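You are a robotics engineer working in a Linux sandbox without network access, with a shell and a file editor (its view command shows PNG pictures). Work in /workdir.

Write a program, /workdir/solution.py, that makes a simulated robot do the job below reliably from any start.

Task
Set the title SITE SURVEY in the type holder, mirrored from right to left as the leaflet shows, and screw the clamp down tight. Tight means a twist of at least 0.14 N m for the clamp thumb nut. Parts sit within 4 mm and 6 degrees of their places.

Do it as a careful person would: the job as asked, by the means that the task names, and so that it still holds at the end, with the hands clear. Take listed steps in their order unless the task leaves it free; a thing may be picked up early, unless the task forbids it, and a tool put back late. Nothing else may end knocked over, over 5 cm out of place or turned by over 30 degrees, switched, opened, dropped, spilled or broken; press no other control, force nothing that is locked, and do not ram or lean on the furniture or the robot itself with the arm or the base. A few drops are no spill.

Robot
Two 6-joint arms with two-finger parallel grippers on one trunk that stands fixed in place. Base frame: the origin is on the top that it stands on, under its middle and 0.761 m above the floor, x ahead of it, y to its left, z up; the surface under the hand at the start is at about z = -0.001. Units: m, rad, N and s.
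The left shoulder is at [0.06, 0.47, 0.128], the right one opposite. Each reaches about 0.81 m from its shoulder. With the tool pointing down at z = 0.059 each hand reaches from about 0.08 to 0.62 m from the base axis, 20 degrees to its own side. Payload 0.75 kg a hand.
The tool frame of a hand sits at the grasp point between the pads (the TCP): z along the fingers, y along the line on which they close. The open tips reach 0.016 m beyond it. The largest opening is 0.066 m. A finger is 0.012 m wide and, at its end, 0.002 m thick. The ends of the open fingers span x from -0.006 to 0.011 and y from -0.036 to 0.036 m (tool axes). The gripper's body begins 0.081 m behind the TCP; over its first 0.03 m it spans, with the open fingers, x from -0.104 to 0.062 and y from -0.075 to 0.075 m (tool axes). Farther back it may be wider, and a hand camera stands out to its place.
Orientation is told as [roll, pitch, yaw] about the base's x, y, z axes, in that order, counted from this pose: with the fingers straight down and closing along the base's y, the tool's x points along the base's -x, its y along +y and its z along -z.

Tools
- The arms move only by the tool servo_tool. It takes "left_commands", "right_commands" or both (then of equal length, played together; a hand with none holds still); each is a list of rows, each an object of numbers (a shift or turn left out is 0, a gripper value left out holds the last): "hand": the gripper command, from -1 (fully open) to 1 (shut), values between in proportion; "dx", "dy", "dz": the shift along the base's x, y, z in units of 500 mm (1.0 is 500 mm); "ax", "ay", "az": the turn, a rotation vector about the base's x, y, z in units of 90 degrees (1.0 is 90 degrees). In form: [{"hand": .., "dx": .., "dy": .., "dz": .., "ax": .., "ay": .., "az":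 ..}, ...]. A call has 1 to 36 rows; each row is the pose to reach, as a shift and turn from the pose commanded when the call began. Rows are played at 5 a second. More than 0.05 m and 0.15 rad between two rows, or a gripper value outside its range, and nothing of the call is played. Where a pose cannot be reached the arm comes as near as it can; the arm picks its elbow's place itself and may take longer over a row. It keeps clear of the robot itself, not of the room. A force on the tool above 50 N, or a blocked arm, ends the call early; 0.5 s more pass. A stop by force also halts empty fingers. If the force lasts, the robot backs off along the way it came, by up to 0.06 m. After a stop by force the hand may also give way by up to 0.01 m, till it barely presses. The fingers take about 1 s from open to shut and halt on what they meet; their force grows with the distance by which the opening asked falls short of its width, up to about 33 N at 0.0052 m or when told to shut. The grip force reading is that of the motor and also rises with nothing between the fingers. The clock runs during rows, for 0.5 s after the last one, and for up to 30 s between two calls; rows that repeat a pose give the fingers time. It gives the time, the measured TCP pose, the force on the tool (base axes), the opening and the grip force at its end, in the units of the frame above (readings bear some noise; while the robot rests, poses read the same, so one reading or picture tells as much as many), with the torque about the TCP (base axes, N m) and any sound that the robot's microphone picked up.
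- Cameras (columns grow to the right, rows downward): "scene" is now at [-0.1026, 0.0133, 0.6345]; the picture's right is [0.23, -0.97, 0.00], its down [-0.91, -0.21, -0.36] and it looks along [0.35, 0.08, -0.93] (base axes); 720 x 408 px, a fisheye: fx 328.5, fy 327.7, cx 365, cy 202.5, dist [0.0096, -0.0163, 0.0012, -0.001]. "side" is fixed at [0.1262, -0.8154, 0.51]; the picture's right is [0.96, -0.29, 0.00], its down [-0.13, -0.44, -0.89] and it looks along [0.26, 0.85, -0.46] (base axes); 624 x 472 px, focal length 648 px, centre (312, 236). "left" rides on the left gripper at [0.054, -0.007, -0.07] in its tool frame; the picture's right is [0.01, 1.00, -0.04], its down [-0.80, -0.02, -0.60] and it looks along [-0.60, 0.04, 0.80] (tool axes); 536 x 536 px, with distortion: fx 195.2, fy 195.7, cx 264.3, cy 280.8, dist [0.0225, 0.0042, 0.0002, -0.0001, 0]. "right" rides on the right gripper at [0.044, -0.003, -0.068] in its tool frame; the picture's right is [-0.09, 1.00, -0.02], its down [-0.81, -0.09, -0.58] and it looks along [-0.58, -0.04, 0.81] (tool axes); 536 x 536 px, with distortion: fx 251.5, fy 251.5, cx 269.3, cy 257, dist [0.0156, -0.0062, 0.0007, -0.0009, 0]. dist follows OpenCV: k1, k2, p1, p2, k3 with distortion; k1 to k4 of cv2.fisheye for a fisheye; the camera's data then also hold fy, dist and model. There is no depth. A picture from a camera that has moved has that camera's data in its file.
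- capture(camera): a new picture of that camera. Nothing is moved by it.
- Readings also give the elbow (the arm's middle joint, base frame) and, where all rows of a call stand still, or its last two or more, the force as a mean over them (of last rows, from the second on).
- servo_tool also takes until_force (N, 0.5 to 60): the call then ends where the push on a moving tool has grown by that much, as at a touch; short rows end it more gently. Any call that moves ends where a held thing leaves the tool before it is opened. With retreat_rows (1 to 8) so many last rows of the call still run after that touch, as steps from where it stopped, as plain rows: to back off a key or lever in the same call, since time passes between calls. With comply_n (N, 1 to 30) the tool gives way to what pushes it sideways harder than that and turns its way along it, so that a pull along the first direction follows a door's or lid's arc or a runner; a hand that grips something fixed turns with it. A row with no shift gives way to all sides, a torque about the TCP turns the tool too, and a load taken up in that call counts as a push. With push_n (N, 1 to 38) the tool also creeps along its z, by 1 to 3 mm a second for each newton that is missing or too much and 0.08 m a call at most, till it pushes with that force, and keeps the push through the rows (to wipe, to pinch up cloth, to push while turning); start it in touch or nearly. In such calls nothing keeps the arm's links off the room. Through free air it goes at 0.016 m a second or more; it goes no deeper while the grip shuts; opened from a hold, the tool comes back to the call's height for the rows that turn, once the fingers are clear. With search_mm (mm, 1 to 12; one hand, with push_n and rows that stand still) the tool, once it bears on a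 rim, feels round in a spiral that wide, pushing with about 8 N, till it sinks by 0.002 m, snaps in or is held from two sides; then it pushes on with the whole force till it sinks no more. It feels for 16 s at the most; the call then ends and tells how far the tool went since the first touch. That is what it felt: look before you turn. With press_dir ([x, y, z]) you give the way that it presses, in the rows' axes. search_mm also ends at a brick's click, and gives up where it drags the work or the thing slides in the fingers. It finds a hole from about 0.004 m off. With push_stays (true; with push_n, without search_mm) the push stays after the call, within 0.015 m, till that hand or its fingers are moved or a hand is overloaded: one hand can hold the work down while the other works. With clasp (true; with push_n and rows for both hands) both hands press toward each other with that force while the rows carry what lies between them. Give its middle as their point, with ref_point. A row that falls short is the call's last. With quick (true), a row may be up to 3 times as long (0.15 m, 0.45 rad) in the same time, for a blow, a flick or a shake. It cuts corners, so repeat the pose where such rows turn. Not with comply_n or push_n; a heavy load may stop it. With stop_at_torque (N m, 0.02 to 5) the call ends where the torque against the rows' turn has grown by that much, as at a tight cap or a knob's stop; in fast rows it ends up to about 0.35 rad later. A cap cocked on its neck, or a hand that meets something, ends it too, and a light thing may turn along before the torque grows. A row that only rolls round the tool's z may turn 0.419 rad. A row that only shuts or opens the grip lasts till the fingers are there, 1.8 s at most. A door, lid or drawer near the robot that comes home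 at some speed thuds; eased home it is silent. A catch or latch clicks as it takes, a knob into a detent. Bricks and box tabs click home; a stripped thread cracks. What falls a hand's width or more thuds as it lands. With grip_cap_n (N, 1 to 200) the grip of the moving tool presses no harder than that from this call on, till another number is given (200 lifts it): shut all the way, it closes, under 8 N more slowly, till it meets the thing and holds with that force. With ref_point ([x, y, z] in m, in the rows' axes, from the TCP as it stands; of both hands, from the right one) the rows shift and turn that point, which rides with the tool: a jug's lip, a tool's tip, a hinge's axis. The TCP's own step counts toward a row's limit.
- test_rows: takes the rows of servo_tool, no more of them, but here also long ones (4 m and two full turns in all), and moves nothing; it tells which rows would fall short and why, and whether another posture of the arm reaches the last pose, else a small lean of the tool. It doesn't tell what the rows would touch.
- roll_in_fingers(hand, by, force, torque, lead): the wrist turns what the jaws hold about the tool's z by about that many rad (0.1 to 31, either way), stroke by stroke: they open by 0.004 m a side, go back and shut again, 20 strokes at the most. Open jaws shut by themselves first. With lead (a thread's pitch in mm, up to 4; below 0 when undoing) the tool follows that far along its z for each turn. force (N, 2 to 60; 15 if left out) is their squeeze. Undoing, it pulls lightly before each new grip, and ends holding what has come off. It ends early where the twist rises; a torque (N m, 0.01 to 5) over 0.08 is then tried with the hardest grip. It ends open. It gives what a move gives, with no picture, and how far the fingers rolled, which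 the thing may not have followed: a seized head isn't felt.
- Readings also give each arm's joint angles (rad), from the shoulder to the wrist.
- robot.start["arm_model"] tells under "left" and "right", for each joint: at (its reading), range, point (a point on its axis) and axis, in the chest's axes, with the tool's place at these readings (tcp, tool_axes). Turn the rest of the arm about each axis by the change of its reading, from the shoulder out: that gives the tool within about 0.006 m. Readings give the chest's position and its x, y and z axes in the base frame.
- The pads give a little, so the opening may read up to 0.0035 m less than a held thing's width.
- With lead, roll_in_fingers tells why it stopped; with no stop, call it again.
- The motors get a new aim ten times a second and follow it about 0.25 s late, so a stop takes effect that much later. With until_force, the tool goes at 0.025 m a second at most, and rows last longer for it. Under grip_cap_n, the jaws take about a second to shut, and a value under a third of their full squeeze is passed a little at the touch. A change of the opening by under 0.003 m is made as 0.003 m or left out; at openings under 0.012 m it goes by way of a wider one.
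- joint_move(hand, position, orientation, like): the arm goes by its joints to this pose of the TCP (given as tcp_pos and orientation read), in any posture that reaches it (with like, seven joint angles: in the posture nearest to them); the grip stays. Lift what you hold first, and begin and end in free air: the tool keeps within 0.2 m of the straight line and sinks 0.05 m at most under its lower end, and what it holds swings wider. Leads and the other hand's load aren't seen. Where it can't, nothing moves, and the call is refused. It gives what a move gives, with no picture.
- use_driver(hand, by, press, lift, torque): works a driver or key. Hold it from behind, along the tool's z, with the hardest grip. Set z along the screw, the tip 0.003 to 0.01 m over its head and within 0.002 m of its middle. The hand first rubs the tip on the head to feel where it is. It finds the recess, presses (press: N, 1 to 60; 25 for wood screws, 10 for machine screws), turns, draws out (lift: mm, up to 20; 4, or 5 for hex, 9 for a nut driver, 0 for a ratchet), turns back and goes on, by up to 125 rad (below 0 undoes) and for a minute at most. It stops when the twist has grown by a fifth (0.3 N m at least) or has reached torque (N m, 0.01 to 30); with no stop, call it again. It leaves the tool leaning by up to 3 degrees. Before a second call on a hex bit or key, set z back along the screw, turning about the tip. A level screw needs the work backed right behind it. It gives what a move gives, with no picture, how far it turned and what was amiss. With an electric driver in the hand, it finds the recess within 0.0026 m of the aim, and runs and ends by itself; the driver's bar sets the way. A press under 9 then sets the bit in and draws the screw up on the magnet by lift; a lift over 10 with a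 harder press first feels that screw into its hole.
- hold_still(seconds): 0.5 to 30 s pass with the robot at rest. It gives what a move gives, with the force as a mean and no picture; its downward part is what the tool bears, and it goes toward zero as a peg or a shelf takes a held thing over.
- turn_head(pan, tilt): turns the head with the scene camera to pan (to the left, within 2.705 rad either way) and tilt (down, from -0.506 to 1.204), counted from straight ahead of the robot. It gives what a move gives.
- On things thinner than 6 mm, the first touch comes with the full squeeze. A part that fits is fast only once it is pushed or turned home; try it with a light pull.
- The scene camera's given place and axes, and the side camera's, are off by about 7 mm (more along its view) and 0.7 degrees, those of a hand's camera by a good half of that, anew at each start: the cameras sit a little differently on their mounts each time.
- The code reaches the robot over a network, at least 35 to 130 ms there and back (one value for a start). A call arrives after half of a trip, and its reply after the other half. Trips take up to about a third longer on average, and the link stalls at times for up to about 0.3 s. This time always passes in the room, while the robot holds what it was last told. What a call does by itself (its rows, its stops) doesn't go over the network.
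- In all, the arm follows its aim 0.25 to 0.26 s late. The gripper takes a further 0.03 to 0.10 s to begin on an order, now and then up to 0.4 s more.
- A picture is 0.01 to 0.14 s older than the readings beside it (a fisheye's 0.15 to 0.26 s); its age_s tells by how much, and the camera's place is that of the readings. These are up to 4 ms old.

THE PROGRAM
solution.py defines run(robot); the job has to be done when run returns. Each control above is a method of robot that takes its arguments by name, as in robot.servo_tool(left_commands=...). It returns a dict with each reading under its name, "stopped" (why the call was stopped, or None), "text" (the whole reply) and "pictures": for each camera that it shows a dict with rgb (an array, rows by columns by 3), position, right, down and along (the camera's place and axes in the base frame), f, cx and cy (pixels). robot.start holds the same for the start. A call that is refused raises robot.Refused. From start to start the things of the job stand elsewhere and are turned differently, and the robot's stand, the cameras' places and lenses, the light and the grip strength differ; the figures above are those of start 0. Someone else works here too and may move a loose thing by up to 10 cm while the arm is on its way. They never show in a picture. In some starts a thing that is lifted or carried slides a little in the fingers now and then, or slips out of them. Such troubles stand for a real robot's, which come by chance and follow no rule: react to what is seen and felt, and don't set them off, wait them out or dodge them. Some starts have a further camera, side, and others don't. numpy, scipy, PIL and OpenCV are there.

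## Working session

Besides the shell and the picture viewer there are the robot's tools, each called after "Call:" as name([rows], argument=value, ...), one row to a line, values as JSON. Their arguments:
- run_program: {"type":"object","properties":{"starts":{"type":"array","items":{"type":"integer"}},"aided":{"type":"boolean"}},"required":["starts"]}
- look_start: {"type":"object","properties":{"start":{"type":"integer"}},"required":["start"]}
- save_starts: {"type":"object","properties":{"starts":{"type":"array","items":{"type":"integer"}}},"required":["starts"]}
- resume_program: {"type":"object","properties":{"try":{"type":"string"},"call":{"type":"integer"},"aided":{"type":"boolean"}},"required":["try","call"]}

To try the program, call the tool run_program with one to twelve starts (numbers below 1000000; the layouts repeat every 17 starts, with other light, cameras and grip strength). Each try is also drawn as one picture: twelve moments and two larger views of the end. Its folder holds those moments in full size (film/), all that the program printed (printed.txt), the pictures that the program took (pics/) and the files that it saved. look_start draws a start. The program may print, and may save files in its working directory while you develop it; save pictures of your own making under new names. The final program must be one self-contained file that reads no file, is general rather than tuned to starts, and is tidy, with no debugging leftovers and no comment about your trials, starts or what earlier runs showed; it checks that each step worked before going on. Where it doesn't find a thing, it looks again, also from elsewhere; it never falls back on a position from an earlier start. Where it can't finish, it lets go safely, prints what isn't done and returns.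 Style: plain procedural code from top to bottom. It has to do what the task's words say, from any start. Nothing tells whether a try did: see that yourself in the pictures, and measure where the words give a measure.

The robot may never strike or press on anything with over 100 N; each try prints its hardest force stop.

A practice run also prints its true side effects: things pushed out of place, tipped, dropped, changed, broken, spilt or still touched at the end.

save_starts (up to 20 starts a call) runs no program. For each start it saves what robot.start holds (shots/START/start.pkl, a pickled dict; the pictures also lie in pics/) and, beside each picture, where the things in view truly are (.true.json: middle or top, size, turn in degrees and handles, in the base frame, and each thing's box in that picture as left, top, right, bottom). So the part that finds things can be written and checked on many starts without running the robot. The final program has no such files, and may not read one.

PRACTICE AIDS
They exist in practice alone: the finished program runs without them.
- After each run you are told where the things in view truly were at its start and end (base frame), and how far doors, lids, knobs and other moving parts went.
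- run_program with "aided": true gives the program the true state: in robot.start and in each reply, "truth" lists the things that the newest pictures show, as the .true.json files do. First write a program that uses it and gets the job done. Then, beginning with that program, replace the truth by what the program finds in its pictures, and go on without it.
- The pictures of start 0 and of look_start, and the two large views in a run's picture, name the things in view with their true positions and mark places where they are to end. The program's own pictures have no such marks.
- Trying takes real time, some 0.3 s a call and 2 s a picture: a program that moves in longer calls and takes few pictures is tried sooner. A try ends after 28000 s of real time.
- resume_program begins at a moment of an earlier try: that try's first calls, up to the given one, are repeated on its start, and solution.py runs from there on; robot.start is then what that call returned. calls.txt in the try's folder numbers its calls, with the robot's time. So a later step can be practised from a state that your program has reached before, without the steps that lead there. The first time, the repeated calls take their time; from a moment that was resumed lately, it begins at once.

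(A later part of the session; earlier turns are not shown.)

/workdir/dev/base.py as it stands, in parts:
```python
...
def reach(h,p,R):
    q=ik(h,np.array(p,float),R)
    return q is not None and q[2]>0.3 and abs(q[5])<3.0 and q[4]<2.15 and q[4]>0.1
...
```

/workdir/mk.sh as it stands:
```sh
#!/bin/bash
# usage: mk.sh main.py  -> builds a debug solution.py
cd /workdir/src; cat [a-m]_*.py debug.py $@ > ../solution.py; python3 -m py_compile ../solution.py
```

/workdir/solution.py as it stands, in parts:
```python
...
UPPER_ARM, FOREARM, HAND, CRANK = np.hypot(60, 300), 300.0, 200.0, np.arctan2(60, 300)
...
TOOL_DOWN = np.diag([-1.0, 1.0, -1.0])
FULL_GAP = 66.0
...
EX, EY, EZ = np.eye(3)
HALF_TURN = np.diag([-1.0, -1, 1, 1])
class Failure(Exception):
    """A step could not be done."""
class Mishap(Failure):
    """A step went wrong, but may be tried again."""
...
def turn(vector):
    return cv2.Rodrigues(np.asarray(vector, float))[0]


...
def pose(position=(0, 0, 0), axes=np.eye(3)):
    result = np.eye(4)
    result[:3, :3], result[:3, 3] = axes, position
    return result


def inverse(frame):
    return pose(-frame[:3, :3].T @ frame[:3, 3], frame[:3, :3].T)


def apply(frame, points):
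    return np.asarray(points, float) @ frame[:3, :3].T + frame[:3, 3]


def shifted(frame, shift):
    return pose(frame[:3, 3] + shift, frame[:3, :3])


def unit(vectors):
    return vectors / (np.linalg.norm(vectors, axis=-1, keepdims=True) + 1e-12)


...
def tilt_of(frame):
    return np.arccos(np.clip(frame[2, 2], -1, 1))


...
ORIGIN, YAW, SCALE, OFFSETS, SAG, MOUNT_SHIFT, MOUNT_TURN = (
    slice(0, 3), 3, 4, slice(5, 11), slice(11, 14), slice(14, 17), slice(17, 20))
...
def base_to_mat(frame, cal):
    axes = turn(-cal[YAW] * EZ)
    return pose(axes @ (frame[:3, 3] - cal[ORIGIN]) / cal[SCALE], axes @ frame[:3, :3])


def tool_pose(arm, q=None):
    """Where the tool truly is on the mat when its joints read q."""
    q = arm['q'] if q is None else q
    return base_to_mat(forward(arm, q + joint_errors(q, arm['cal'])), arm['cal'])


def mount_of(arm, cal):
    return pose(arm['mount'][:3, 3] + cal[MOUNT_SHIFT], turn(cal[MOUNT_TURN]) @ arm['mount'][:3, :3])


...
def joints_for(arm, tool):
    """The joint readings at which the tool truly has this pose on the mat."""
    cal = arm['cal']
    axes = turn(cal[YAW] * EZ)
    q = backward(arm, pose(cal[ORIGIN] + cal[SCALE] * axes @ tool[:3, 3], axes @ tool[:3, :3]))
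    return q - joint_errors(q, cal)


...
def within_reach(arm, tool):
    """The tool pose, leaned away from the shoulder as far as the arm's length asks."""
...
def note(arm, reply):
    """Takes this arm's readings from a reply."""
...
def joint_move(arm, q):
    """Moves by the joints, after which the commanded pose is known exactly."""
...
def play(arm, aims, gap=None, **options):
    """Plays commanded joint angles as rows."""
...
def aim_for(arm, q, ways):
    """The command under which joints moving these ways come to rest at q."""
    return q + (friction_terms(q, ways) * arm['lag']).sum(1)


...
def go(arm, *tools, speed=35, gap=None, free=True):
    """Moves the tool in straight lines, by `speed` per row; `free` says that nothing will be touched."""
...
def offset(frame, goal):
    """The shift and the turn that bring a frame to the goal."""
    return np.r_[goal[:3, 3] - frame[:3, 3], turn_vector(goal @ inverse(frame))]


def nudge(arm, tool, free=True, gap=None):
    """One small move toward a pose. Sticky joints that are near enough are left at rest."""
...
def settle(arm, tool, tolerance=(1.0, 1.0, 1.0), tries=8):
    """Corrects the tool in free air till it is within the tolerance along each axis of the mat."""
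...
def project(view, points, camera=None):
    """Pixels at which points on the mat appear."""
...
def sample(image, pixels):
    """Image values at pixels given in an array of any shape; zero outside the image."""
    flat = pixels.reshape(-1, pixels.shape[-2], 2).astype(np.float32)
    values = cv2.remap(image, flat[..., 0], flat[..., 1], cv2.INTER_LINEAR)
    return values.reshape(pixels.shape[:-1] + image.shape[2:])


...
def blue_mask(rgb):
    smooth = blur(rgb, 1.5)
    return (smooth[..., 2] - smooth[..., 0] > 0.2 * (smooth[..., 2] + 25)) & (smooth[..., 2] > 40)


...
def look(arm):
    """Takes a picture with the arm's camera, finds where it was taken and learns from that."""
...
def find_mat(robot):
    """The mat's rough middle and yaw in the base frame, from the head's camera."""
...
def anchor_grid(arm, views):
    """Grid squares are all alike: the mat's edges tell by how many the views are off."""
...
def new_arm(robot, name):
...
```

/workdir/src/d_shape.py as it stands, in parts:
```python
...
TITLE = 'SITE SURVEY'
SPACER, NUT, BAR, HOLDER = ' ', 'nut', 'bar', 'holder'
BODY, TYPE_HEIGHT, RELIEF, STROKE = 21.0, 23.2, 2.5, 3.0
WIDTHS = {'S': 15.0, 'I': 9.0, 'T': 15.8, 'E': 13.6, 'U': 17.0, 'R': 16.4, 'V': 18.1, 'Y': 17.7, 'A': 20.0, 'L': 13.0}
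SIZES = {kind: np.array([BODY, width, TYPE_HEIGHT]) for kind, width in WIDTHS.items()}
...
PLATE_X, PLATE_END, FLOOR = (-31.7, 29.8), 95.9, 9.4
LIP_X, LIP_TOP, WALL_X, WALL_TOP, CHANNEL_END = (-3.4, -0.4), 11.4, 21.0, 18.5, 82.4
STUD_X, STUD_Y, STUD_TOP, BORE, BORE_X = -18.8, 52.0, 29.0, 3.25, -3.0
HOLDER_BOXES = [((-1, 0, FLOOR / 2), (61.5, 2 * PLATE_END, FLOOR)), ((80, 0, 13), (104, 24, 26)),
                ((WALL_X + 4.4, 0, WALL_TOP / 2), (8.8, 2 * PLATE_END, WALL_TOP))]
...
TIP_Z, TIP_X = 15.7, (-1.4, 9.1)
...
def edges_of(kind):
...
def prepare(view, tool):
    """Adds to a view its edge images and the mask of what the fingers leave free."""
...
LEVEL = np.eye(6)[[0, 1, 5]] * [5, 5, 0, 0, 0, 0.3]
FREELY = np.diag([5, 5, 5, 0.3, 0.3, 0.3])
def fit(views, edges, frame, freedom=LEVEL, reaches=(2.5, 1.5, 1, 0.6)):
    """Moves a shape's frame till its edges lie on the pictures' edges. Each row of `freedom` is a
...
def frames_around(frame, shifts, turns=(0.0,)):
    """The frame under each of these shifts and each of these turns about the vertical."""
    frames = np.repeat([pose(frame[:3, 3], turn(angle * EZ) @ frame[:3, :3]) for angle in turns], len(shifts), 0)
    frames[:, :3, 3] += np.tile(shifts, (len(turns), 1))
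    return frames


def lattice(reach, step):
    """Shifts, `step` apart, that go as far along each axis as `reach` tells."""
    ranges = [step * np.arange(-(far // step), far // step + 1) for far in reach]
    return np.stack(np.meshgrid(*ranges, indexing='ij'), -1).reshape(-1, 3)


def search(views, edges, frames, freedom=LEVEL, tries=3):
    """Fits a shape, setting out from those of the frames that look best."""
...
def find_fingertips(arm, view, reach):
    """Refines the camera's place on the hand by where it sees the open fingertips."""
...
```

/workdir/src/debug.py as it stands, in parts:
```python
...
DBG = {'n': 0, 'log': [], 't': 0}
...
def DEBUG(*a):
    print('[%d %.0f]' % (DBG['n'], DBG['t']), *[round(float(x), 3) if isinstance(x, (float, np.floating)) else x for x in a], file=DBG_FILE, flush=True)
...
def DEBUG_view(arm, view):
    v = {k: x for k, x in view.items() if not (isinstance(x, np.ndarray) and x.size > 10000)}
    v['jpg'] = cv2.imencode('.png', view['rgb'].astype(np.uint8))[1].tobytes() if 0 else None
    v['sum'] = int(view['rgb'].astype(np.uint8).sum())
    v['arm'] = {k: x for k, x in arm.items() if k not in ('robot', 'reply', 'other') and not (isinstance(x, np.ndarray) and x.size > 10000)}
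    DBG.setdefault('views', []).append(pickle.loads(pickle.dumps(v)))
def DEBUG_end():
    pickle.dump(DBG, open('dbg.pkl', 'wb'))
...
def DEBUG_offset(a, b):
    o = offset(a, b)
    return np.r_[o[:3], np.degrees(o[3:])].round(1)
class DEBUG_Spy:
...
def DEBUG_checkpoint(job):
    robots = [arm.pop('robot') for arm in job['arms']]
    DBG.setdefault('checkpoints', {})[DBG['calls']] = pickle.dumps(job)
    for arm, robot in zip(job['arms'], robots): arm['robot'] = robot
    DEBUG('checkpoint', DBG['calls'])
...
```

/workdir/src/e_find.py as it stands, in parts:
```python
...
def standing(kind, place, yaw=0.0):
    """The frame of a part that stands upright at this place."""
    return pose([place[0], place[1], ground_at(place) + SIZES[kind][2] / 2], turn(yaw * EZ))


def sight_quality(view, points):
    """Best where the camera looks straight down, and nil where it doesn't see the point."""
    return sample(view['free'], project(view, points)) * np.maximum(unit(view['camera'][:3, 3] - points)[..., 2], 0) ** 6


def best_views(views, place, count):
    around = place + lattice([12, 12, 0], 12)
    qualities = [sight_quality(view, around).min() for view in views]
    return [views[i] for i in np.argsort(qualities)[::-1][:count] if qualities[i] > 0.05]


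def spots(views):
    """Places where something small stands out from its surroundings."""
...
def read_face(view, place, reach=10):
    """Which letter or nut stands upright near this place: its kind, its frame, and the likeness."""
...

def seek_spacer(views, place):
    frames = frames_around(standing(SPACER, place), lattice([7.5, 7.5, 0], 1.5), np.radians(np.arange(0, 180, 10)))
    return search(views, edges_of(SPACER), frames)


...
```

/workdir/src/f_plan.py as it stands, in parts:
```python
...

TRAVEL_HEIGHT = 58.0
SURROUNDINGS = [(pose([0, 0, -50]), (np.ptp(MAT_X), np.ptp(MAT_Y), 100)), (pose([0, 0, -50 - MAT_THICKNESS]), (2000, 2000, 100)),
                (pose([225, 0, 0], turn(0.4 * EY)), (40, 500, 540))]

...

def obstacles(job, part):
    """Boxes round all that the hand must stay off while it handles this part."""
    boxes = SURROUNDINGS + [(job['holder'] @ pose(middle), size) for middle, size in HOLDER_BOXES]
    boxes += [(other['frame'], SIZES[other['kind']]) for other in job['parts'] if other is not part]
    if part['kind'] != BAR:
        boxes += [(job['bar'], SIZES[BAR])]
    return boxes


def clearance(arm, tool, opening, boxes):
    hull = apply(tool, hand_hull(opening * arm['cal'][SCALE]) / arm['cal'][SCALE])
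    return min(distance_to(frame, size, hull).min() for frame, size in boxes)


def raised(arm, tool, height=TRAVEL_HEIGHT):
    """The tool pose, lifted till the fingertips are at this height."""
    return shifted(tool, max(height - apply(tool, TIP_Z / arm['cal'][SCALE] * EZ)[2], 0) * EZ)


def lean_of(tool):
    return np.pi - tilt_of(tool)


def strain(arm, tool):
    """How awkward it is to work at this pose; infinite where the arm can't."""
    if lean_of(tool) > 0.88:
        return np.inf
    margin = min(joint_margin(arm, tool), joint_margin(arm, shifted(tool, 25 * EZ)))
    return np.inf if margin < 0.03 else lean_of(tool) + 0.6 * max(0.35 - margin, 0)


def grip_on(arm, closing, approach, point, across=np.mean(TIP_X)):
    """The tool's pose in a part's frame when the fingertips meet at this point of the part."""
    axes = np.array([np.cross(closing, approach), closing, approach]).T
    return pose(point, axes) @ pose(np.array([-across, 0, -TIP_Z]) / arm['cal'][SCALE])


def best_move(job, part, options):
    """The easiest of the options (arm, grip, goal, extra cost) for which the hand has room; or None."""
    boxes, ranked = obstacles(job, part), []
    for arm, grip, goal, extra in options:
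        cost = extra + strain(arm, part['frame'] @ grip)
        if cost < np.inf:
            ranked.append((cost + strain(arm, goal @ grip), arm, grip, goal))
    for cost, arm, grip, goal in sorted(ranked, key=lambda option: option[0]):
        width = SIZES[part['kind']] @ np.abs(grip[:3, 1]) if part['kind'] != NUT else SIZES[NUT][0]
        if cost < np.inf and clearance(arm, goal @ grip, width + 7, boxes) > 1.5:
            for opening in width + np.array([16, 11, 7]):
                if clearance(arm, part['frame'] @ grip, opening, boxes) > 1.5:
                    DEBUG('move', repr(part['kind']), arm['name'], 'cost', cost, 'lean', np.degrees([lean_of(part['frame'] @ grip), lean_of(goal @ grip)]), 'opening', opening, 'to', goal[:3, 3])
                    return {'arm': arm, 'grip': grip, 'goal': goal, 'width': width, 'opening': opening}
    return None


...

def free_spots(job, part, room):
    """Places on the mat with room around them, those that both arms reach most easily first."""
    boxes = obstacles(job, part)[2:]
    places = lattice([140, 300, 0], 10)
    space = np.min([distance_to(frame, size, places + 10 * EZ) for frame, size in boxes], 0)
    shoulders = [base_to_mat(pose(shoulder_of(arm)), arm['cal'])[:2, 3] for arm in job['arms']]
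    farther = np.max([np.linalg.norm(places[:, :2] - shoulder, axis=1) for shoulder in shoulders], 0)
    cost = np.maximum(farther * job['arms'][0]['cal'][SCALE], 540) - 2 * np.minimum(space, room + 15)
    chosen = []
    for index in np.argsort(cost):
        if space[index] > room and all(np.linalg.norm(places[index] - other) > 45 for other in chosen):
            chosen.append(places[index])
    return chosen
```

View /workdir/pics/m.png

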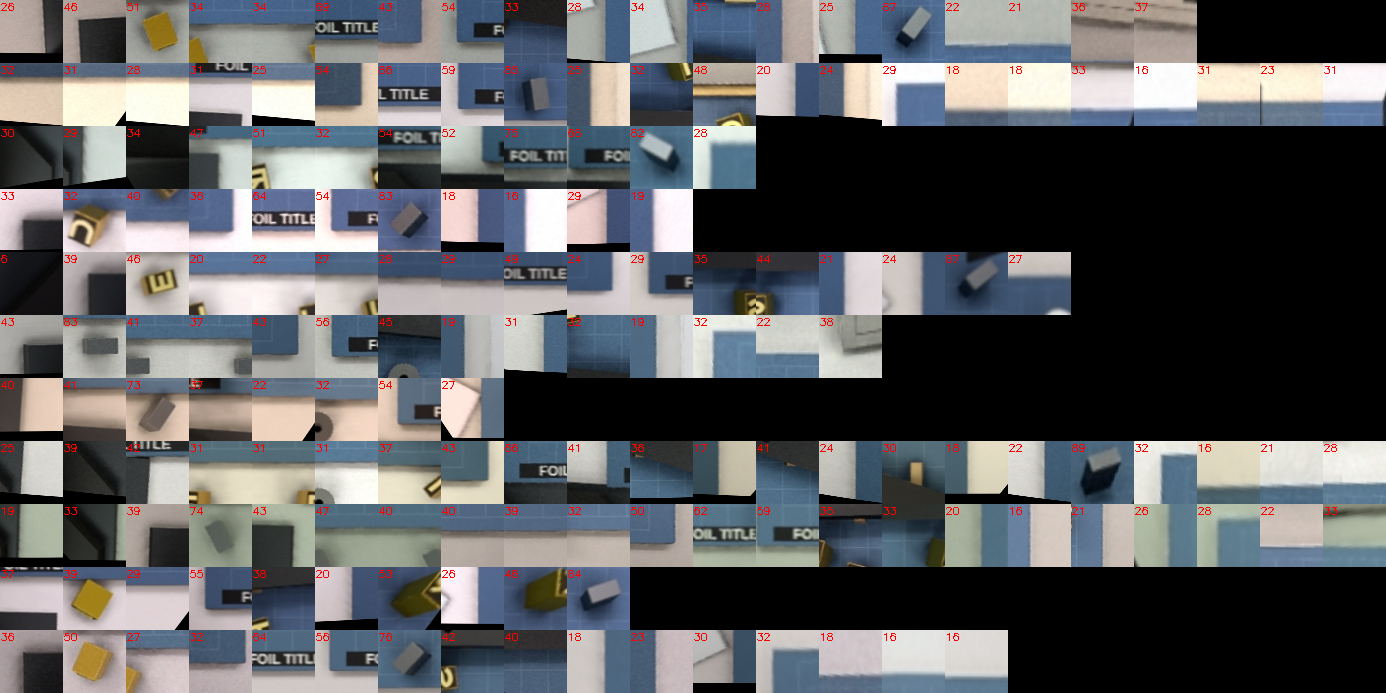

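```bash
cd /workdir && mkdir -p old && cp -r src old/src_v1 && python3 - <<'E'
p='/workdir/src/d_shape.py'; s=open(p).read()
s=s.replace("""SPACER, NUT, BAR, HOLDER = ' ', 'nut', 'bar', 'holder'
""","""SPACER, NUT, BAR, HOLDER = ' ', 'nut', 'bar', 'holder'
ORDER = list(TITLE) + [BAR, NUT, NUT]
""")
open(p,'w').write(s)

p='/workdir/src/e_find.py'; s=open(p).read()
a=s.index('def seek_spacer')
s=s[:a]+'''def upright_part(views, place):
    """The letter, nut or spacer that stands upright near this place, or None."""
    views = best_views(views, place, 3)
    if not views:
        return None
    kind, frame, likeness = max((read_face(view, place) for view in views[:2]), key=lambda found: found[2])
    frame, share = fit(views, edges_of(kind), frame)
    if likeness > 0.84 and share > (0.62 if kind in ORDER or likeness < 0.92 else 0.4):
        return {'kind': kind, 'frame': frame}
    frames = frames_around(standing(SPACER, place), lattice([7.5, 7.5, 0], 1.5), np.radians(np.arange(0, 180, 10)))
    frame, share = search(views, edges_of(SPACER), frames)
    top = sample(views[0]['rgb'], project(views[0], apply(frame, lattice([8, 3, 0], 1) + SIZES[SPACER] / 2 * EZ)))
    if share > 0.66 and top.std(0).max() < 15 and brassiness(top.mean(0)) < 0.3:
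        return {'kind': SPACER, 'frame': frame}
    return None


def seek_holder(views):
    frames = frames_around(np.eye(4), lattice([4, 4, 0], 1), np.radians(np.arange(-2, 2.1, 1)))
    frame, share = search(best_views(views, np.zeros(3), 4), edges_of(HOLDER), frames)
    DEBUG('holder', share, DEBUG_offset(np.eye(4), frame))
    if share < 0.5:
        raise Mishap('the type holder was not found')
    return frame


def seek_bar(views, holder):
    """The bar is the longest dark thing on the mat. Gives it in a list, which is empty if it is not found."""
    height = 14.0
    points = np.stack(np.meshgrid(np.arange(-230, 170, 2), np.arange(-300, 300, 2), [height], indexing='ij'), -1)[:, :, 0]
    total, weights = 0, 0.02
    for view in views:
        blue = blue_mask(view['rgb'])
        dark = ~blue & (view['rgb'][..., 2] < np.median(view['rgb'][..., 2][blue]))
        weight = sight_quality(view, points)
        total, weights = total + weight * sample(dark.astype(np.float32), project(view, points)), weights + weight
    beside_holder = distance_to(holder, (90, 220, 100), points) > 0
    around = np.dstack(np.mgrid[-90:91:2, -90:91:2])
    fits, yaws = [], np.radians(np.arange(-90, 90, 5))
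    for dark in (total / weights * beside_holder, total / weights):
        matches = []
        for yaw in yaws:
            beyond = np.max(np.abs(around @ turn(yaw * EZ)[:2, :2]) - SIZES[BAR][:2] / 2, 2)
            matches.append(cv2.filter2D(dark, -1, 1.5 * (beyond < 0) - 0.5 * (beyond < 10), borderType=cv2.BORDER_CONSTANT))
        which, row, column = np.unravel_index(np.argmax(matches), np.shape(matches))
        rough = pose(points[row, column] - SIZES[BAR][2] / 2 * EZ, turn(yaws[which] * EZ))
        frames = frames_around(rough, lattice([6, 6, 3], 1.5) * [1, 1, 2], np.radians(np.arange(-6, 6.1, 1.5)))
        near = best_views(views, rough[:3, 3], 5)
        fits += [search(near, edges_of(BAR), frames @ way, FREELY) for way in (np.eye(4), HALF_TURN)]
    frame, share = max(fits, key=lambda found: found[1])
    DEBUG('bar', [round(float(f[1]), 2) for f in fits], DEBUG_offset(np.eye(4), frame), np.degrees(tilt_of(frame)))
    return [{'kind': BAR, 'frame': frame}] * int(share > 0.6)


def distance_to(frame, size, points):
    """How far points lie outside a box; negative inside it."""
    beyond = np.abs(apply(inverse(frame), points)) - np.asarray(size) / 2
    return np.linalg.norm(np.maximum(beyond, 0), axis=-1) + np.minimum(beyond.max(-1), 0)


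def brassiness(rgb):
    return np.log((rgb[..., :2].min(-1) + 10) / (rgb[..., 2] + 10))


def prominence(views, place):
    """How clearly a place differs from its surroundings on all sides."""
    angles = np.linspace(0, 2 * np.pi, 24, endpoint=False)
    middles = place + np.vstack([np.zeros(3), 26 * np.c_[np.cos(angles), np.sin(angles), 0 * angles]])
    scores = [0]
    for view in best_views(views, place, 3):
        tones = np.log(sample(view['rgb'], project(view, middles[:, None] + lattice([4, 4, 0], 2))).mean(1) + 30)
        scores.append(np.percentile(np.linalg.norm(tones[1:] - tones[0], axis=1), 15))
    return np.median(scores)


def take_stock(job, views):
    """Lists the loose parts that stand upright, and gives the spots where something else may lie."""
    job['holder'] = seek_holder(views)
    job['parts'] = seek_bar(views, job['holder']) if BAR in ORDER[len(job['mounted']):] else []
    places = unexplained(job, spots(views))
    for place in places:
        part = upright_part(views, place)
        if part and unexplained(job, [part['frame'][:3, 3]], 0):
            job['parts'].append(part)
    strays = sorted(unexplained(job, places), key=lambda place: -prominence(views, place))
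    DEBUG('stock', ' '.join('%s(%d,%d)' % (p['kind'], *p['frame'][:2, 3]) for p in job['parts']))
    DEBUG('strays', len(strays), ' '.join('%.2f(%d,%d)' % (prominence(views, s), *s[:2]) for s in strays[:8]), 'missing', missing(job))
    return strays


def known_parts(job):
    """The loose parts and those that sit on the holder."""
    return job['parts'] + [{'kind': kind, 'frame': job['holder'] @ seat} for kind, seat in zip(ORDER, job['mounted'])]


def unexplained(job, places, margin=3):
    """Those of the places that lie on none of the known parts, as seen from above."""
    return [place for place in places if all(
        distance_to(part['frame'], SIZES[part['kind']], np.r_[place[:2], part['frame'][2, 3]]) > margin
        for part in known_parts(job))]


def missing(job):
    """The kinds of which fewer parts are known than the job takes."""
    known = [part['kind'] for part in known_parts(job)]
    return [kind for kind in dict.fromkeys(ORDER) if known.count(kind) < ORDER.count(kind)]
'''
open(p,'w').write(s)

p='/workdir/src/f_plan.py'; s=open(p).read()
a=s.index('def obstacles'); b=s.index('def clearance')
s=s[:a]+'''def obstacles(job, part=None):
    """Boxes round all that the hand must stay off while it handles this part."""
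    boxes = SURROUNDINGS + [(job['holder'] @ pose(middle), size) for middle, size in HOLDER_BOXES]
    return boxes + [(other['frame'], SIZES[other['kind']]) for other in known_parts(job) if other is not part]


'''+s[b:]
a=s.index('def best_move'); b=s.index('def free_spots')
s=s[:a]+'''def best_move(job, part, options, frame=None):
    """The easiest of the options (arm, grip, goal, extra cost) for which the hand has room; or None.
    With a frame, the part is thought to lie there."""
    frame = part['frame'] if frame is None else frame
    boxes, ranked = obstacles(job, part), []
    for arm, grip, goal, extra in options:
        cost = extra + strain(arm, frame @ grip)
        if cost < np.inf:
            ranked.append((cost + strain(arm, goal @ grip), arm, grip, goal))
    for cost, arm, grip, goal in sorted(ranked, key=lambda option: option[0]):
        width = SIZES[part['kind']] @ grip[:3, 1] ** 2
        if cost < np.inf and clearance(arm, goal @ grip, width + 7, boxes) > 1.5:
            for opening in width + np.array([16, 11, 7]):
                if clearance(arm, frame @ grip, opening, boxes) > 1.5:
                    return {'part': part, 'arm': arm, 'grip': grip, 'goal': goal, 'width': width,
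                            'opening': opening, 'cost': cost}
    return None


def setting_options(job, kind, slot):
    """Grips across a piece's body that clear the holder's wall and the piece set before it."""
    _, width, height = SIZES[kind]
    options = []
    for goal in [slot, slot @ HALF_TURN] if kind in 'SI ' else [slot]:
        aside = max(6.8 - width / 2, 0) * goal[1, :3]
        for arm, closing, lean in itertools.product(job['arms'], (EX, -EX), SLIGHT_LEANS):
            point = aside + (WALL_TOP - FLOOR + 3 - height / 2 + 5 * abs(lean)) * EZ
            grip = grip_on(arm, closing, turn(lean * EX) @ -EZ, point)
            options.append((arm, grip, goal, 0.1 * (goal @ grip)[1, 0]))
    return options


def bar_options(job, goal):
    return [(arm, grip_on(arm, closing, turn(lean * EX) @ -EZ, 0.5 * EZ), goal, 0)
            for arm, closing, lean in itertools.product(job['arms'], (EX, -EX), SLIGHT_LEANS)]


def nut_options(job, goal):
    """Grips from any side that end with the camera in front of the holder."""
    options = []
    for arm, yaw, lean in itertools.product(job['arms'], np.radians(np.arange(0, 360, 30)), SLIGHT_LEANS):
        about = pose(axes=turn(yaw * EZ))
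        options.append((arm, about @ grip_on(arm, EY, turn(lean * EY) @ -EZ, 3 * EZ), goal @ inverse(about), 0))
    return options


def shifting_options(job, kind, frame, goals):
    """Any grips that bring a part from this frame to one of the goals."""
    closings = [turn(yaw * EZ) @ EX for yaw in np.radians(np.arange(0, 360, 30 if kind == NUT else 90))]
    options = []
    for closing, lean in itertools.product(closings, np.radians(np.arange(-180, 180, 5))):
        approach = turn(lean * closing) @ -EZ
        if abs(frame[2, :3] @ closing) < 0.5 and frame[2, :3] @ approach < -0.64 and SIZES[kind] @ closing ** 2 < 40:
            for arm, goal in itertools.product(job['arms'], goals):
                slants = np.arccos(np.clip([-frame[2, :3] @ approach, -goal[2, :3] @ approach], -1, 1))
                if slants.max() < 0.88 and slants.sum() < np.arccos(min(goal[2, :3] @ frame[2, :3], 1)) + 0.7:
                    point = -min(2, SIZES[kind] @ frame[2, :3] ** 2 / 4) * frame[2, :3]
                    options.append((arm, grip_on(arm, closing, approach, -point), goal, slants @ slants))
    return options


'''+s[b:]
s=s.replace("TRAVEL_HEIGHT = 58.0\n","TRAVEL_HEIGHT = 58.0\nSLIGHT_LEANS = np.radians(np.arange(-16, 17, 4))\n")
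s=s.rstrip()+'''


def resting_frames(kind, place, ups):
    """Frames of a part that rests at this place with one of these of its axes pointing up."""
    frames = []
    for up, yaw in itertools.product(ups, np.radians(np.arange(0, 360, 45))):
        aside = np.roll(up, 1)
        axes = turn(yaw * EZ) @ [aside, np.cross(up, aside), up]
        frames.append(pose([place[0], place[1], SIZES[kind] @ np.abs(up) / 2], axes))
    return frames


def upper_side(frame):
    """That axis of a part which points most nearly up."""
    return max((EX, EY, EZ, -EX, -EY, -EZ), key=lambda axis: frame[2, :3] @ axis)


def staging_move(job, part, options):
    """A move to a free spot that brings a part nearer to being taken by one of the options: it is
    turned face up by a quarter turn, or else laid where that can be done."""
    kind, up = part['kind'], upper_side(part['frame'])
    for place in free_spots(job, part, 30)[:5]:
        if up[2] < 0:
            better = resting_frames(kind, place, (EX, EY, -EX, -EY))
        else:
            better = [goal for goal in resting_frames(kind, place, [EZ]) if best_move(job, part, options, goal)]
        move = best_move(job, part, shifting_options(job, kind, part['frame'], better))
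        if not move:
            handier = [goal for goal in resting_frames(kind, place, [up])
                       if best_move(job, part, shifting_options(job, kind, goal, better), goal)]
            move = best_move(job, part, shifting_options(job, kind, part['frame'], handier))
        if move:
            return move
    raise Mishap('no grip was found for the part %r' % kind)


'''
open(p,'w').write(s)
E
echo >> src/e_find.py; echo >> src/e_find.py
cat > src/g_handle.py <<'E'
# ---------------------------------------------------------------- looking around

def travel(arm, tool, gap=None, height=TRAVEL_HEIGHT):
    """Lifts the hand and brings it over a pose, once the other arm is out of the way."""
    park(arm['other'])
    arm['busy'] = True
    now = tool_pose(arm)
    way = [raised(arm, now, height)] * int(raised(arm, now, height)[2, 3] > now[2, 3] + 5)
    go(arm, *way, raised(arm, tool, height), gap=gap)


def park(arm):
    if arm['busy']:
        go(arm, raised(arm, tool_pose(arm), 90), tool_pose(arm, arm['parked']), speed=45)
        arm['busy'] = False


def survey(arm, shift):
    """Pictures of this arm's half of the mat; they also calibrate the arm."""
    views = []
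    for x, y in ((-40, 280), (70, 280), (60, 100), (-40, 90), (-140, 100), (-140, 270)):
        travel(arm, pose(np.array([x, y * arm['side'], 150]) + shift, TOOL_DOWN), FULL_GAP)
        views.append(look(arm))
    anchor_grid(arm, views)
    if not sum(find_fingertips(arm, view, 12) for view in views[:4]):
        raise Mishap('the %s camera does not show its fingertips' % arm['name'])
    for view in views:
        prepare(view, view['camera'] @ inverse(mount_of(arm, arm['cal'])))
        DEBUG_view(arm, dict(view, survey=True))
    DEBUG('cal', arm['cal'][:5], np.degrees(arm['cal'][5:14]), arm['cal'][14:17])
    return views


def look_from(arm, place, yaw):
    """A close, slanting view of a place; at no yaw the camera is on the robot's side of it."""
    axes = turn(yaw * EZ) @ TOOL_DOWN
    travel(arm, pose(place + 25 * axes[:, 0], axes), FULL_GAP, max(place[2] + 30, 45))
    return look(arm)


def nearest_arm(job, place):
    return max(job['arms'], key=lambda arm: joints_for(arm, pose(place, TOOL_DOWN))[2])


def inspect(job, place):
    """Looks at a place from all sides, and lists a missing part that lies there."""
    arm = nearest_arm(job, place)
    straight = joints_for(arm, pose(place, TOOL_DOWN))[5]
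    views = [look_from(arm, place, arm['side'] * (roll - straight)) for roll in (2.4, 1.2, 0, -1.2, -2.4)]
    part = upright_part(views, place)
    DEBUG('inspect', place, part)
    if part:
        job['parts'].append(part)


def look_around(job):
    """Finds the holder and all loose parts anew, each time from somewhat other places."""
    shift = min(job['surveys'], 1) * turn(2.4 * job['surveys'] * EZ) @ [20, 0, -15]
    job['surveys'] += 1
    views = []
    for arm in sorted(job['arms'], key=lambda arm: not arm['busy']):
        views += survey(arm, shift)
    for place in take_stock(job, views)[:2]:
        if set(missing(job)) - {BAR} and unexplained(job, [place]):
            inspect(job, place)


def refit_holder(job, views):
    """The holder has a little play between its stops."""
    frame, share = fit(views, edges_of(HOLDER), job['holder'], LEVEL / [5, 5, 1, 1, 1, 30], (2, 1, 0.6))
    DEBUG('refit', share, DEBUG_offset(np.eye(4), frame))
    if share > 0.4:
        job['holder'] = frame


# ---------------------------------------------------------------- handling

GRIP_FORCE, FULL_FORCE = 20, 200


def relocate(arm, part, reach):
    """Looks at a part from close by and corrects its frame."""
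    view = look(arm)
    frames = frames_around(part['frame'], lattice([reach, reach, 0], 1), [0, -0.08, 0.08])
    frame, share = search([view], edges_of(part['kind']), frames, LEVEL, 2)
    DEBUG('relocate', repr(part['kind']), share, DEBUG_offset(part['frame'], frame))
    if share < 0.55:
        raise Mishap('the part %r is no longer where it was' % part['kind'])
    part['frame'] = frame


def in_fingers(tool, shift, pitch):
    """How a held part may move: it slides between the pads and pivots about the line they close on."""
    axes = tool[:3, :3].T
    return np.block([[axes * [[shift], [0.5], [shift]], 0 * axes], [0 * axes, axes * [[0.02], [pitch], [0.02]]]])


def pick_up(move):
    arm, part, scale = move['arm'], move['part'], move['arm']['cal'][SCALE]
    DEBUG('MOVE', repr(part['kind']), arm['name'], 'cost', move['cost'], 'lean', np.degrees([lean_of(part['frame'] @ move['grip']), lean_of(move['goal'] @ move['grip'])]), 'opening', move['opening'], part['frame'][:3, 3], 'to', move['goal'][:3, 3])
    travel(arm, part['frame'] @ move['grip'], move['opening'] * scale)
    relocate(arm, part, 4)
    go(arm, shifted(part['frame'] @ move['grip'], 1.5 * EZ), speed=20)
    relocate(arm, part, 2)
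    settle(arm, part['frame'] @ move['grip'], (0.9, 0.9, 0.8))
    play(arm, [arm['aim']], gap=0, grip_cap_n=FULL_FORCE if part['kind'] == BAR else GRIP_FORCE)
    DEBUG('gripped', arm['gap'] / scale, move['width'], arm['reply'][arm['name'] + '_grasp_force'])
    if not -4.5 < arm['gap'] / scale - move['width'] < 1.5:
        raise Mishap('the fingers did not close on the part %r' % part['kind'])
    view = look(arm)
    frames = frames_around(part['frame'], lattice([2, 2, 0], 1))
    frame, share = search([view], edges_of(part['kind']), frames, FREELY * [1, 1, 0.03, 0.03, 0.03, 1], 2)
    DEBUG('seat', share, DEBUG_offset(inverse(move['grip']), inverse(view['tool']) @ frame), 'moved', DEBUG_offset(part['frame'], frame))
    if share < 0.45:
        raise Mishap('the part %r is not seen between the fingers' % part['kind'])
    arm['held'] = {'part': part, 'seat': inverse(view['tool']) @ frame, 'gap': arm['gap'], 'share': share}


def check_hold(arm):
    """Looks how the part sits in the fingers now. Gives the view."""
    held, view = arm['held'], look(arm)
    if arm['gap'] < held['gap'] - 5:
        raise Mishap('the part %r slipped out of the fingers' % held['part']['kind'])
    edges, tool = edges_of(held['part']['kind']), view['tool']
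    frame, share = fit([view], edges, tool @ held['seat'], in_fingers(tool, 0.7, 0.02))
    if share < 0.8 * held['share']:
        DEBUG('slid?', share)
        frames = np.array([tool @ pose(shift + TIP_Z * EZ, turn(pitch * EY)) @ pose(-TIP_Z * EZ) @ held['seat']
                           for shift in lattice([8, 0, 8], 1) for pitch in np.radians(np.arange(-24, 25, 4))])
        frame, share = max((frame, share), search([view], edges, frames, in_fingers(tool, 3, 0.1), 5),
                           key=lambda found: found[1])
    DEBUG('hold', share, DEBUG_offset(held['seat'], inverse(view['tool']) @ frame), 'at', DEBUG_offset(np.eye(4), frame), 'gap', arm['gap'], DEBUG_truth(arm, frame))
    if share < 0.4:
        raise Mishap('the part %r has shifted in the fingers' % held['part']['kind'])
    held['seat'] = inverse(tool) @ frame
    return view


def carrying(arm, frame):
    """The tool pose that brings the held part to this frame."""
    return frame @ inverse(arm['held']['seat'])


def held_frame(arm):
    return tool_pose(arm) @ arm['held']['seat']


def relax(arm, gap=None, **options):
    """Commands the pose that the hand has, so that it presses on nothing."""
    play(arm, [aim_for(arm, arm['q'], np.zeros(6))], gap, **options)


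def let_go(arm, wider):
    play(arm, [arm['aim']], gap=arm['gap'] + wider)
    arm['held'] = None
    go(arm, raised(arm, tool_pose(arm)), speed=15)


def put_down(arm, goal):
    part = arm['held']['part']
    travel(arm, carrying(arm, goal))
    check_hold(arm)
    go(arm, carrying(arm, shifted(goal, 8 * EZ)), speed=20)
    check_hold(arm)
    go(arm, carrying(arm, shifted(goal, -1 * EZ)), speed=4, free=False)
    for _ in range(3):
        DEBUG('down', DEBUG_offset(goal, held_frame(arm)))
        if held_frame(arm)[2, 3] > goal[2, 3] + 0.6:
            nudge(arm, carrying(arm, shifted(goal, -1 * EZ)), free=False)
    part['frame'] = pose(np.r_[held_frame(arm)[:2, 3], goal[2, 3]], goal[:3, :3])
    let_go(arm, 10)
    relocate(arm, part, 4)


def fetch(job, options):
    """Picks up the next part by one of these options, after standing it up or bringing it into reach."""
    kind = ORDER[len(job['mounted'])]
    parts = [part for part in job['parts'] if part['kind'] == kind]
    if not parts:
        raise Mishap('the part %r was not found' % kind)
    for _ in range(6):
        moves = [move for move in (best_move(job, part, options) for part in parts) if move]
        if moves:
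            move = min(moves, key=lambda move: move['cost'])
            pick_up(move)
            return move['arm'], move['goal']
        move = staging_move(job, min(parts, key=lambda part: tilt_of(part['frame'])), options)
        pick_up(move)
        put_down(move['arm'], move['goal'])
    raise Mishap('the part %r could not be brought into reach' % kind)


E
cat > src/h_clamp.py <<'E'
# ---------------------------------------------------------------- the title

def next_seat(job):
    """Where the next part belongs in the holder's frame. The title runs from right to left."""
    count = len(job['mounted'])
    size = SIZES[ORDER[count]]
    if ORDER[count] == NUT:
        return pose([STUD_X, (-1) ** count * STUD_Y, FLOOR + SIZES[BAR][2] + size[2] / 2])
    if ORDER[count] == BAR:
        return pose([STUD_X - BORE_X, 0, FLOOR + size[2] / 2])
    edge = job['mounted'][-1][1, 3] + SIZES[ORDER[count - 1]][1] / 2 if count else -CHANNEL_END
    return pose([WALL_X, edge, FLOOR] + size * [-0.5, 0.5, 0.5])


def count_as_mounted(job, part, seat):
    job['parts'] = [other for other in job['parts'] if other is not part]
    job['mounted'].append(seat)


def set_piece(job):
    """Lowers the next piece into the channel and pushes it against the wall and the row."""
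    count, seat = len(job['mounted']), next_seat(job)
    widths = [SIZES[kind][1] for kind in TITLE]
    loose = np.clip(seat[1, 3] - widths[count] / 2 - sum(widths[:count]) + CHANNEL_END, 0, 3)
    arm, slot = fetch(job, setting_options(job, TITLE[count], job['holder'] @ seat))
    part, local = arm['held']['part'], inverse(job['holder']) @ slot

    def beside(x, y, z):
        return carrying(arm, job['holder'] @ shifted(local, [x, y, z]))

    side = 3.5
    travel(arm, beside(-2.5, side + 1, 30))
    check_hold(arm)
    settle(arm, beside(-2.5, side, 28), (1.5, 1.5, 3))
    go(arm, beside(-2.5, side, 13), speed=10)
    refit_holder(job, [check_hold(arm)])
    if count == len(TITLE) - 1:
        go(arm, beside(-2.5, -2 - loose, 13), speed=3, free=False)
        side = 0.5 - loose
        DEBUG('packed', loose, DEBUG_offset(slot, held_frame(arm)))
    settle(arm, beside(-2.5, side, 13), (1, 1.2 if side > 1 else 0.7, 2))
    for step in ((-2.5, side, 5.5), (2, side, 5.5), (2, side, -1.5), (1, -2.5 - loose, -0.5)):
        go(arm, beside(*step), speed=3, free=False)
        DEBUG('step', DEBUG_offset(slot, held_frame(arm)), arm['reply'][arm['name'] + '_contact_force'])
    relax(arm)
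    let_go(arm, 7.5)
    check_piece(job, part, [look(arm), look_from(arm, slot[:3, 3], -0.5)])


def check_piece(job, part, views):
    """Counts a piece as set if it stands in its slot. If it is seen to be off, it is taken again."""
    refit_holder(job, views)
    seat = next_seat(job)
    slot = job['holder'] @ seat
    frames = frames_around(slot, lattice([3, 3, 2], 1))
    part['frame'], share = search(views, edges_of(part['kind']), frames, FREELY * [1, 1, 0.3, 0.2, 0.2, 1])
    error = offset(slot, part['frame'])
    DEBUG('SET', repr(part['kind']), share, DEBUG_offset(slot, part['frame']), 'y', seat[1, 3] + error[1], DEBUG_truth(None, part['frame']))
    if share < 0.4:
        raise Mishap('the piece %r is not seen in its slot' % part['kind'])
    if (np.abs(error) < [1.5, 1.8, 1.2, 0.07, 0.07, 0.06]).all():
        count_as_mounted(job, part, shifted(seat, error[1] * EY))


# ---------------------------------------------------------------- the clamp

STROKE_END = 2.6
TIGHT_TWIST = 0.24


def over_stud(job, kind, seat):
    """The frame in which a part that belongs at this seat just touches the studs' tips."""
    return job['holder'] @ pose([seat[0, 3], seat[1, 3], STUD_TOP + SIZES[kind][2] / 2], seat[:3, :3])


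def lower_onto_stud(job, arm, seat, depth):
    """Lines the held part up with the studs and lowers it till they reach this far into it."""
    for _ in range(4):
        kind = arm['held']['part']['kind']
        go(arm, carrying(arm, shifted(over_stud(job, kind, seat), 6 * EZ)), speed=10)
        refit_holder(job, [check_hold(arm)])
        entry = over_stud(job, kind, seat)
        settle(arm, carrying(arm, shifted(entry, 3 * EZ)), (0.5, 0.5, 1.5))
        for push in (1, 2, 3, 4, 4, 4):
            sunk = entry[2, 3] - held_frame(arm)[2, 3]
            nudge(arm, carrying(arm, shifted(entry, -(push + np.clip(sunk, 0, depth - 2)) * EZ)), free=False)
            DEBUG('lower', DEBUG_offset(entry, held_frame(arm)), arm['reply'][arm['name'] + '_contact_force'])
            if held_frame(arm)[2, 3] < entry[2, 3] - depth:
                break
        check_hold(arm)
        if held_frame(arm)[2, 3] < entry[2, 3] - depth + 0.7 and tilt_of(held_frame(arm)) * SIZES[kind][1] < 3:
            return
    raise Mishap('the part %r did not go onto the stud' % kind)


def lay_bar(job):
    """Lays the bar over both studs, with its nose toward the type."""
    seat = next_seat(job)
    arm, goal = fetch(job, bar_options(job, shifted(over_stud(job, BAR, seat), 4 * EZ)))
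    part = arm['held']['part']
    travel(arm, carrying(arm, goal), height=52)
    check_hold(arm)
    lower_onto_stud(job, arm, seat, 2)
    let_go(arm, 4.5)
    goal = job['holder'] @ seat
    views = [look(arm), look_from(arm, goal[:3, 3], 0)]
    frames = np.array([goal @ pose(rise * EZ, turn(slope * EX)) for rise in range(21) for slope in np.arange(-14, 15) / 70])
    part['frame'], share = search(views, edges_of(BAR), frames, FREELY)
    DEBUG('BAR', share, DEBUG_offset(goal, part['frame']), DEBUG_truth(None, part['frame']))
    if share < 0.4:
        raise Mishap('the bar is not seen on its studs')
    if (np.abs(offset(goal, part['frame'])) < [2, 2, 2, 0.02, 0.08, 0.03]).all():
        count_as_mounted(job, part, seat)


def start_nut(job):
    """Puts a nut on its stud and starts it on the thread."""
    seat = next_seat(job)
    arm, goal = fetch(job, nut_options(job, over_stud(job, NUT, seat)))
    part = arm['held']['part']
    travel(arm, carrying(arm, goal))
    check_hold(arm)
    lower_onto_stud(job, arm, inverse(job['holder']) @ goal, 4)
    pressed = pose(over_stud(job, NUT, seat)[:3, 3] - 7.5 * EZ, goal[:3, :3])
    go(arm, *[carrying(arm, pressed @ pose(axes=turn(-0.125 * step * EZ))) for step in range(12)], free=False)
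    DEBUG('started', DEBUG_offset(goal, held_frame(arm)), arm['reply'][arm['name'] + '_contact_force'])
    count_as_mounted(job, part, seat)
    relax(arm)
    let_go(arm, 9)


def around_nut(arm, nut, roll):
    """The tool pose that has the nut in the middle of the pads and the wrist over the stud. The roll
    of the last joint counts clockwise."""
    grip = grip_on(arm, EY, unit(np.array([np.mean(TIP_X), 0, -HAND - TIP_Z])), 4 * EZ)
    return nut @ pose(axes=turn(-(roll + arm['side'] * joints_for(arm, nut @ grip)[5]) * EZ)) @ grip


def roll_to(arm, nut, roll):
    """Rolls the hand round the nut. Gives the twist that it reads then, the joint's friction included."""
    now = -arm['side'] * arm['q'][5]
    rolls = np.linspace(now, roll, int(abs(roll - now) / 0.4) + 2)[1:]
    play(arm, [aim_for(arm, joints_for(arm, around_nut(arm, nut, each)), np.zeros(6)) for each in rolls], quick=True)
    return arm['reply'][arm['name'] + '_torque'][2]


def nut_on_stud(job, arm):
    """The frame of the nut that was put on last, from a new picture."""
    view = look(arm)
    refit_holder(job, [view])
    frames = frames_around(job['holder'] @ shifted(job['mounted'][-1], 5 * EZ), lattice([0, 0, 7], 1))
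    nut, share = search([view], edges_of(NUT), frames, FREELY[2:3], 1)
    DEBUG('nut', nut[2, 3], share, DEBUG_truth(arm, nut))
    if share < 0.45:
        job['mounted'].pop()
        raise Mishap('the nut is not seen on its stud')
    return nut


def tighten_nut(job):
    """Runs the nut down stroke by stroke, near the bar in short steps, till it takes the full twist."""
    seated = job['holder'] @ job['mounted'][-1]
    arm = nearest_arm(job, seated[:3, 3])
    opening = (SIZES[NUT][0] + 9) * arm['cal'][SCALE]
    travel(arm, around_nut(arm, seated, 0), opening)
    above = shifted(seated, tool_pose(arm)[:3, 3] - around_nut(arm, seated, 0)[:3, 3])
    friction = np.median([roll_to(arm, above, roll) for roll in np.arange(1, 6) * 0.3])
    roll_to(arm, above, -STROKE_END)
    go(arm, shifted(around_nut(arm, nut_on_stud(job, arm), -STROKE_END), 2 * EZ), speed=10)
    for _ in range(16):
        nut = nut_on_stud(job, arm)
        height = nut[2, 3] - seated[2, 3]
        settle(arm, around_nut(arm, nut, -STROKE_END), (1.2, 1.2, 1.2))
        relax(arm, 0, grip_cap_n=GRIP_FORCE if height > 1.9 else FULL_FORCE)
        DEBUG(' grip', apply(inverse(tool_pose(arm)), nut[:3, 3]).round(1), arm['gap'], friction)
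        if arm['gap'] < SIZES[NUT][0] * arm['cal'][SCALE] - 4.5:
            raise Mishap('the fingers did not close on the nut')
        roll, twist, resisted = -STROKE_END, 0, 0
        if height > 1.9:
            DEBUG(' stroke', roll_to(arm, shifted(nut, -(2.5 if height > 6 else 1) * EZ), STROKE_END))
        while height <= 1.9 and roll < STROKE_END - 0.2 and twist < TIGHT_TWIST and resisted < 6:
            roll += 0.1 if twist > 0.08 else 0.3
            twist = roll_to(arm, nut, roll) - friction
            resisted += twist > 0.08
            DEBUG(' twist', roll, twist, arm['gap'])
        relax(arm, opening)
        if twist >= TIGHT_TWIST:
            go(arm, raised(arm, tool_pose(arm)), speed=15)
            if nut_on_stud(job, arm)[2, 3] > seated[2, 3] + 2:
                raise Mishap('the nut binds before it reaches the bar')
            job['tight'] += 1
            return
        roll_to(arm, nut, -STROKE_END)
    raise Mishap('the nut did not come tight')


E
cat > src/i_main.py <<'E'
# ---------------------------------------------------------------- the job

def start_job(robot, job):
    """Parks both arms and finds the mat roughly."""
    arms = [new_arm(robot, name) for name in ('left', 'right')]
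    for arm, other in zip(arms, arms[::-1]):
        joint_move(arm, arm['parked'])
        arm.update(other=other, busy=False, held=None)
    origin, yaw, scale = find_mat(robot)
    for arm in arms:
        arm['cal'][ORIGIN], arm['cal'][YAW], arm['cal'][SCALE] = origin, yaw, scale
    job['arms'] = arms


def next_step(job):
    count = len(job['mounted'])
    if count < len(TITLE):
        set_piece(job)
    elif count == len(TITLE):
        lay_bar(job)
    elif ORDER[:count].count(NUT) == job['tight']:
        start_nut(job)
    else:
        tighten_nut(job)


def set_aside(job, arm):
    """Puts the held part down on the nearest free spot, the way up that it is."""
    part, frame = arm['held']['part'], held_frame(arm)
    level = turn(np.cross(frame[:3, :3] @ upper_side(frame), EZ)) @ frame[:3, :3]
    height = SIZES[part['kind']] @ np.abs(upper_side(frame)) / 2
    goals = [pose(place + height * EZ, level) for place in free_spots(job, part, 30)]
    if part['kind'] == BAR or not goals:
        goals = [part['frame']]
    put_down(arm, min(goals, key=lambda goal: strain(arm, carrying(arm, goal)) + np.linalg.norm(goal - frame) / 500))


def free_hands(job):
    """Lets go safely of what a hand holds and lifts it clear."""
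    for arm in job['arms']:
        if arm['busy']:
            note(arm, arm['robot'].hold_still(seconds=0.5))
            if arm['held'] and arm['gap'] > arm['held']['gap'] - 3:
                try:
                    set_aside(job, arm)
                except Mishap as mishap:
                    print('While putting a part aside:', mishap)
            let_go(arm, 8)
            joint_move(arm, aim_for(arm, joints_for(arm, within_reach(arm, raised(arm, tool_pose(arm), 100))), np.zeros(6)))


def work(robot, job):
    """Does step after step. After a mishap it frees the hands and looks at everything anew."""
    informed = False
    for _ in range(60):
        try:
            if not informed:
                free_hands(job)
                look_around(job)
                informed = True
            DEBUG_checkpoint(job)
            next_step(job)
            if job['tight'] == 2:
                return
        except (Mishap, robot.Refused) as mishap:
            print('Trying again:', mishap)
            DEBUG('MISHAP', mishap)
            informed = False
            if job['surveys'] > 5:
                break
    raise Failure('too many steps went wrong')


E
cat > src/x_main.py <<'E'
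def run(robot):
    robot = DEBUG_Spy(robot)
    job = {'arms': [], 'parts': [], 'mounted': [], 'tight': 0, 'surveys': 0}
    try:
        start_job(robot, job)
        work(robot, job)
        print('done')
    except Failure as failure:
        print('Not done:', failure, len(job['mounted']), job['tight'])
        free_hands(job)
    finally:
        DEBUG_end()
    for arm in job['arms']:
        park(arm)
E
cat >> src/debug.py <<'E'
def DEBUG_truth(arm, frame):
    arm = arm or DBG['views'][-1]['arm']
    ts = [t for t in DBG.get('truth', []) if 'centre' in t and 'yaw' in t and t['name'] not in ('type holder', 'type job board')]
    if not ts: return ''
    cal = arm['cal'].copy()
    for t in DBG['truth']:
        if t['name'] == 'type job board': DBG['board'] = t['centre']
    if 'board' in DBG: cal[ORIGIN] = 1000 * np.array(DBG['board'])
    ps = [base_to_mat(pose(1000 * np.array(t['centre'])), cal)[:3, 3] - frame[:3, 3] for t in ts]
    i = int(np.argmin(np.linalg.norm(ps, axis=1)))
    return 'TRUE %s %s yaw %d tilt %s' % (ts[i]['name'].replace('brass ', '').replace(' letter', ''), ps[i].round(1), ts[i]['yaw'] + 90 - np.degrees(cal[YAW]), ts[i].get('tilt'))
E
grep -n "SCALE\] = origin\|Failure(" src/*.py | head -20; ./mk.sh x_main.py; python3 -m pyflakes solution.py 2>/dev/null | head; nproc
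```

```text
src/a_geom.py:33:class Failure(Exception):
src/c_cam.py:177:    raise Failure('the mat with the type was not found')
src/c_cam.py:195:            raise Failure('the edges of the mat were not seen')
src/i_main.py:11:        arm['cal'][ORIGIN], arm['cal'][YAW], arm['cal'][SCALE] = origin, yaw, scale
src/i_main.py:71:    raise Failure('too many steps went wrong')
src/x_collect.py:27:        arm['cal'][ORIGIN], arm['cal'][YAW], arm['cal'][SCALE] = origin, yaw, scale
2
```

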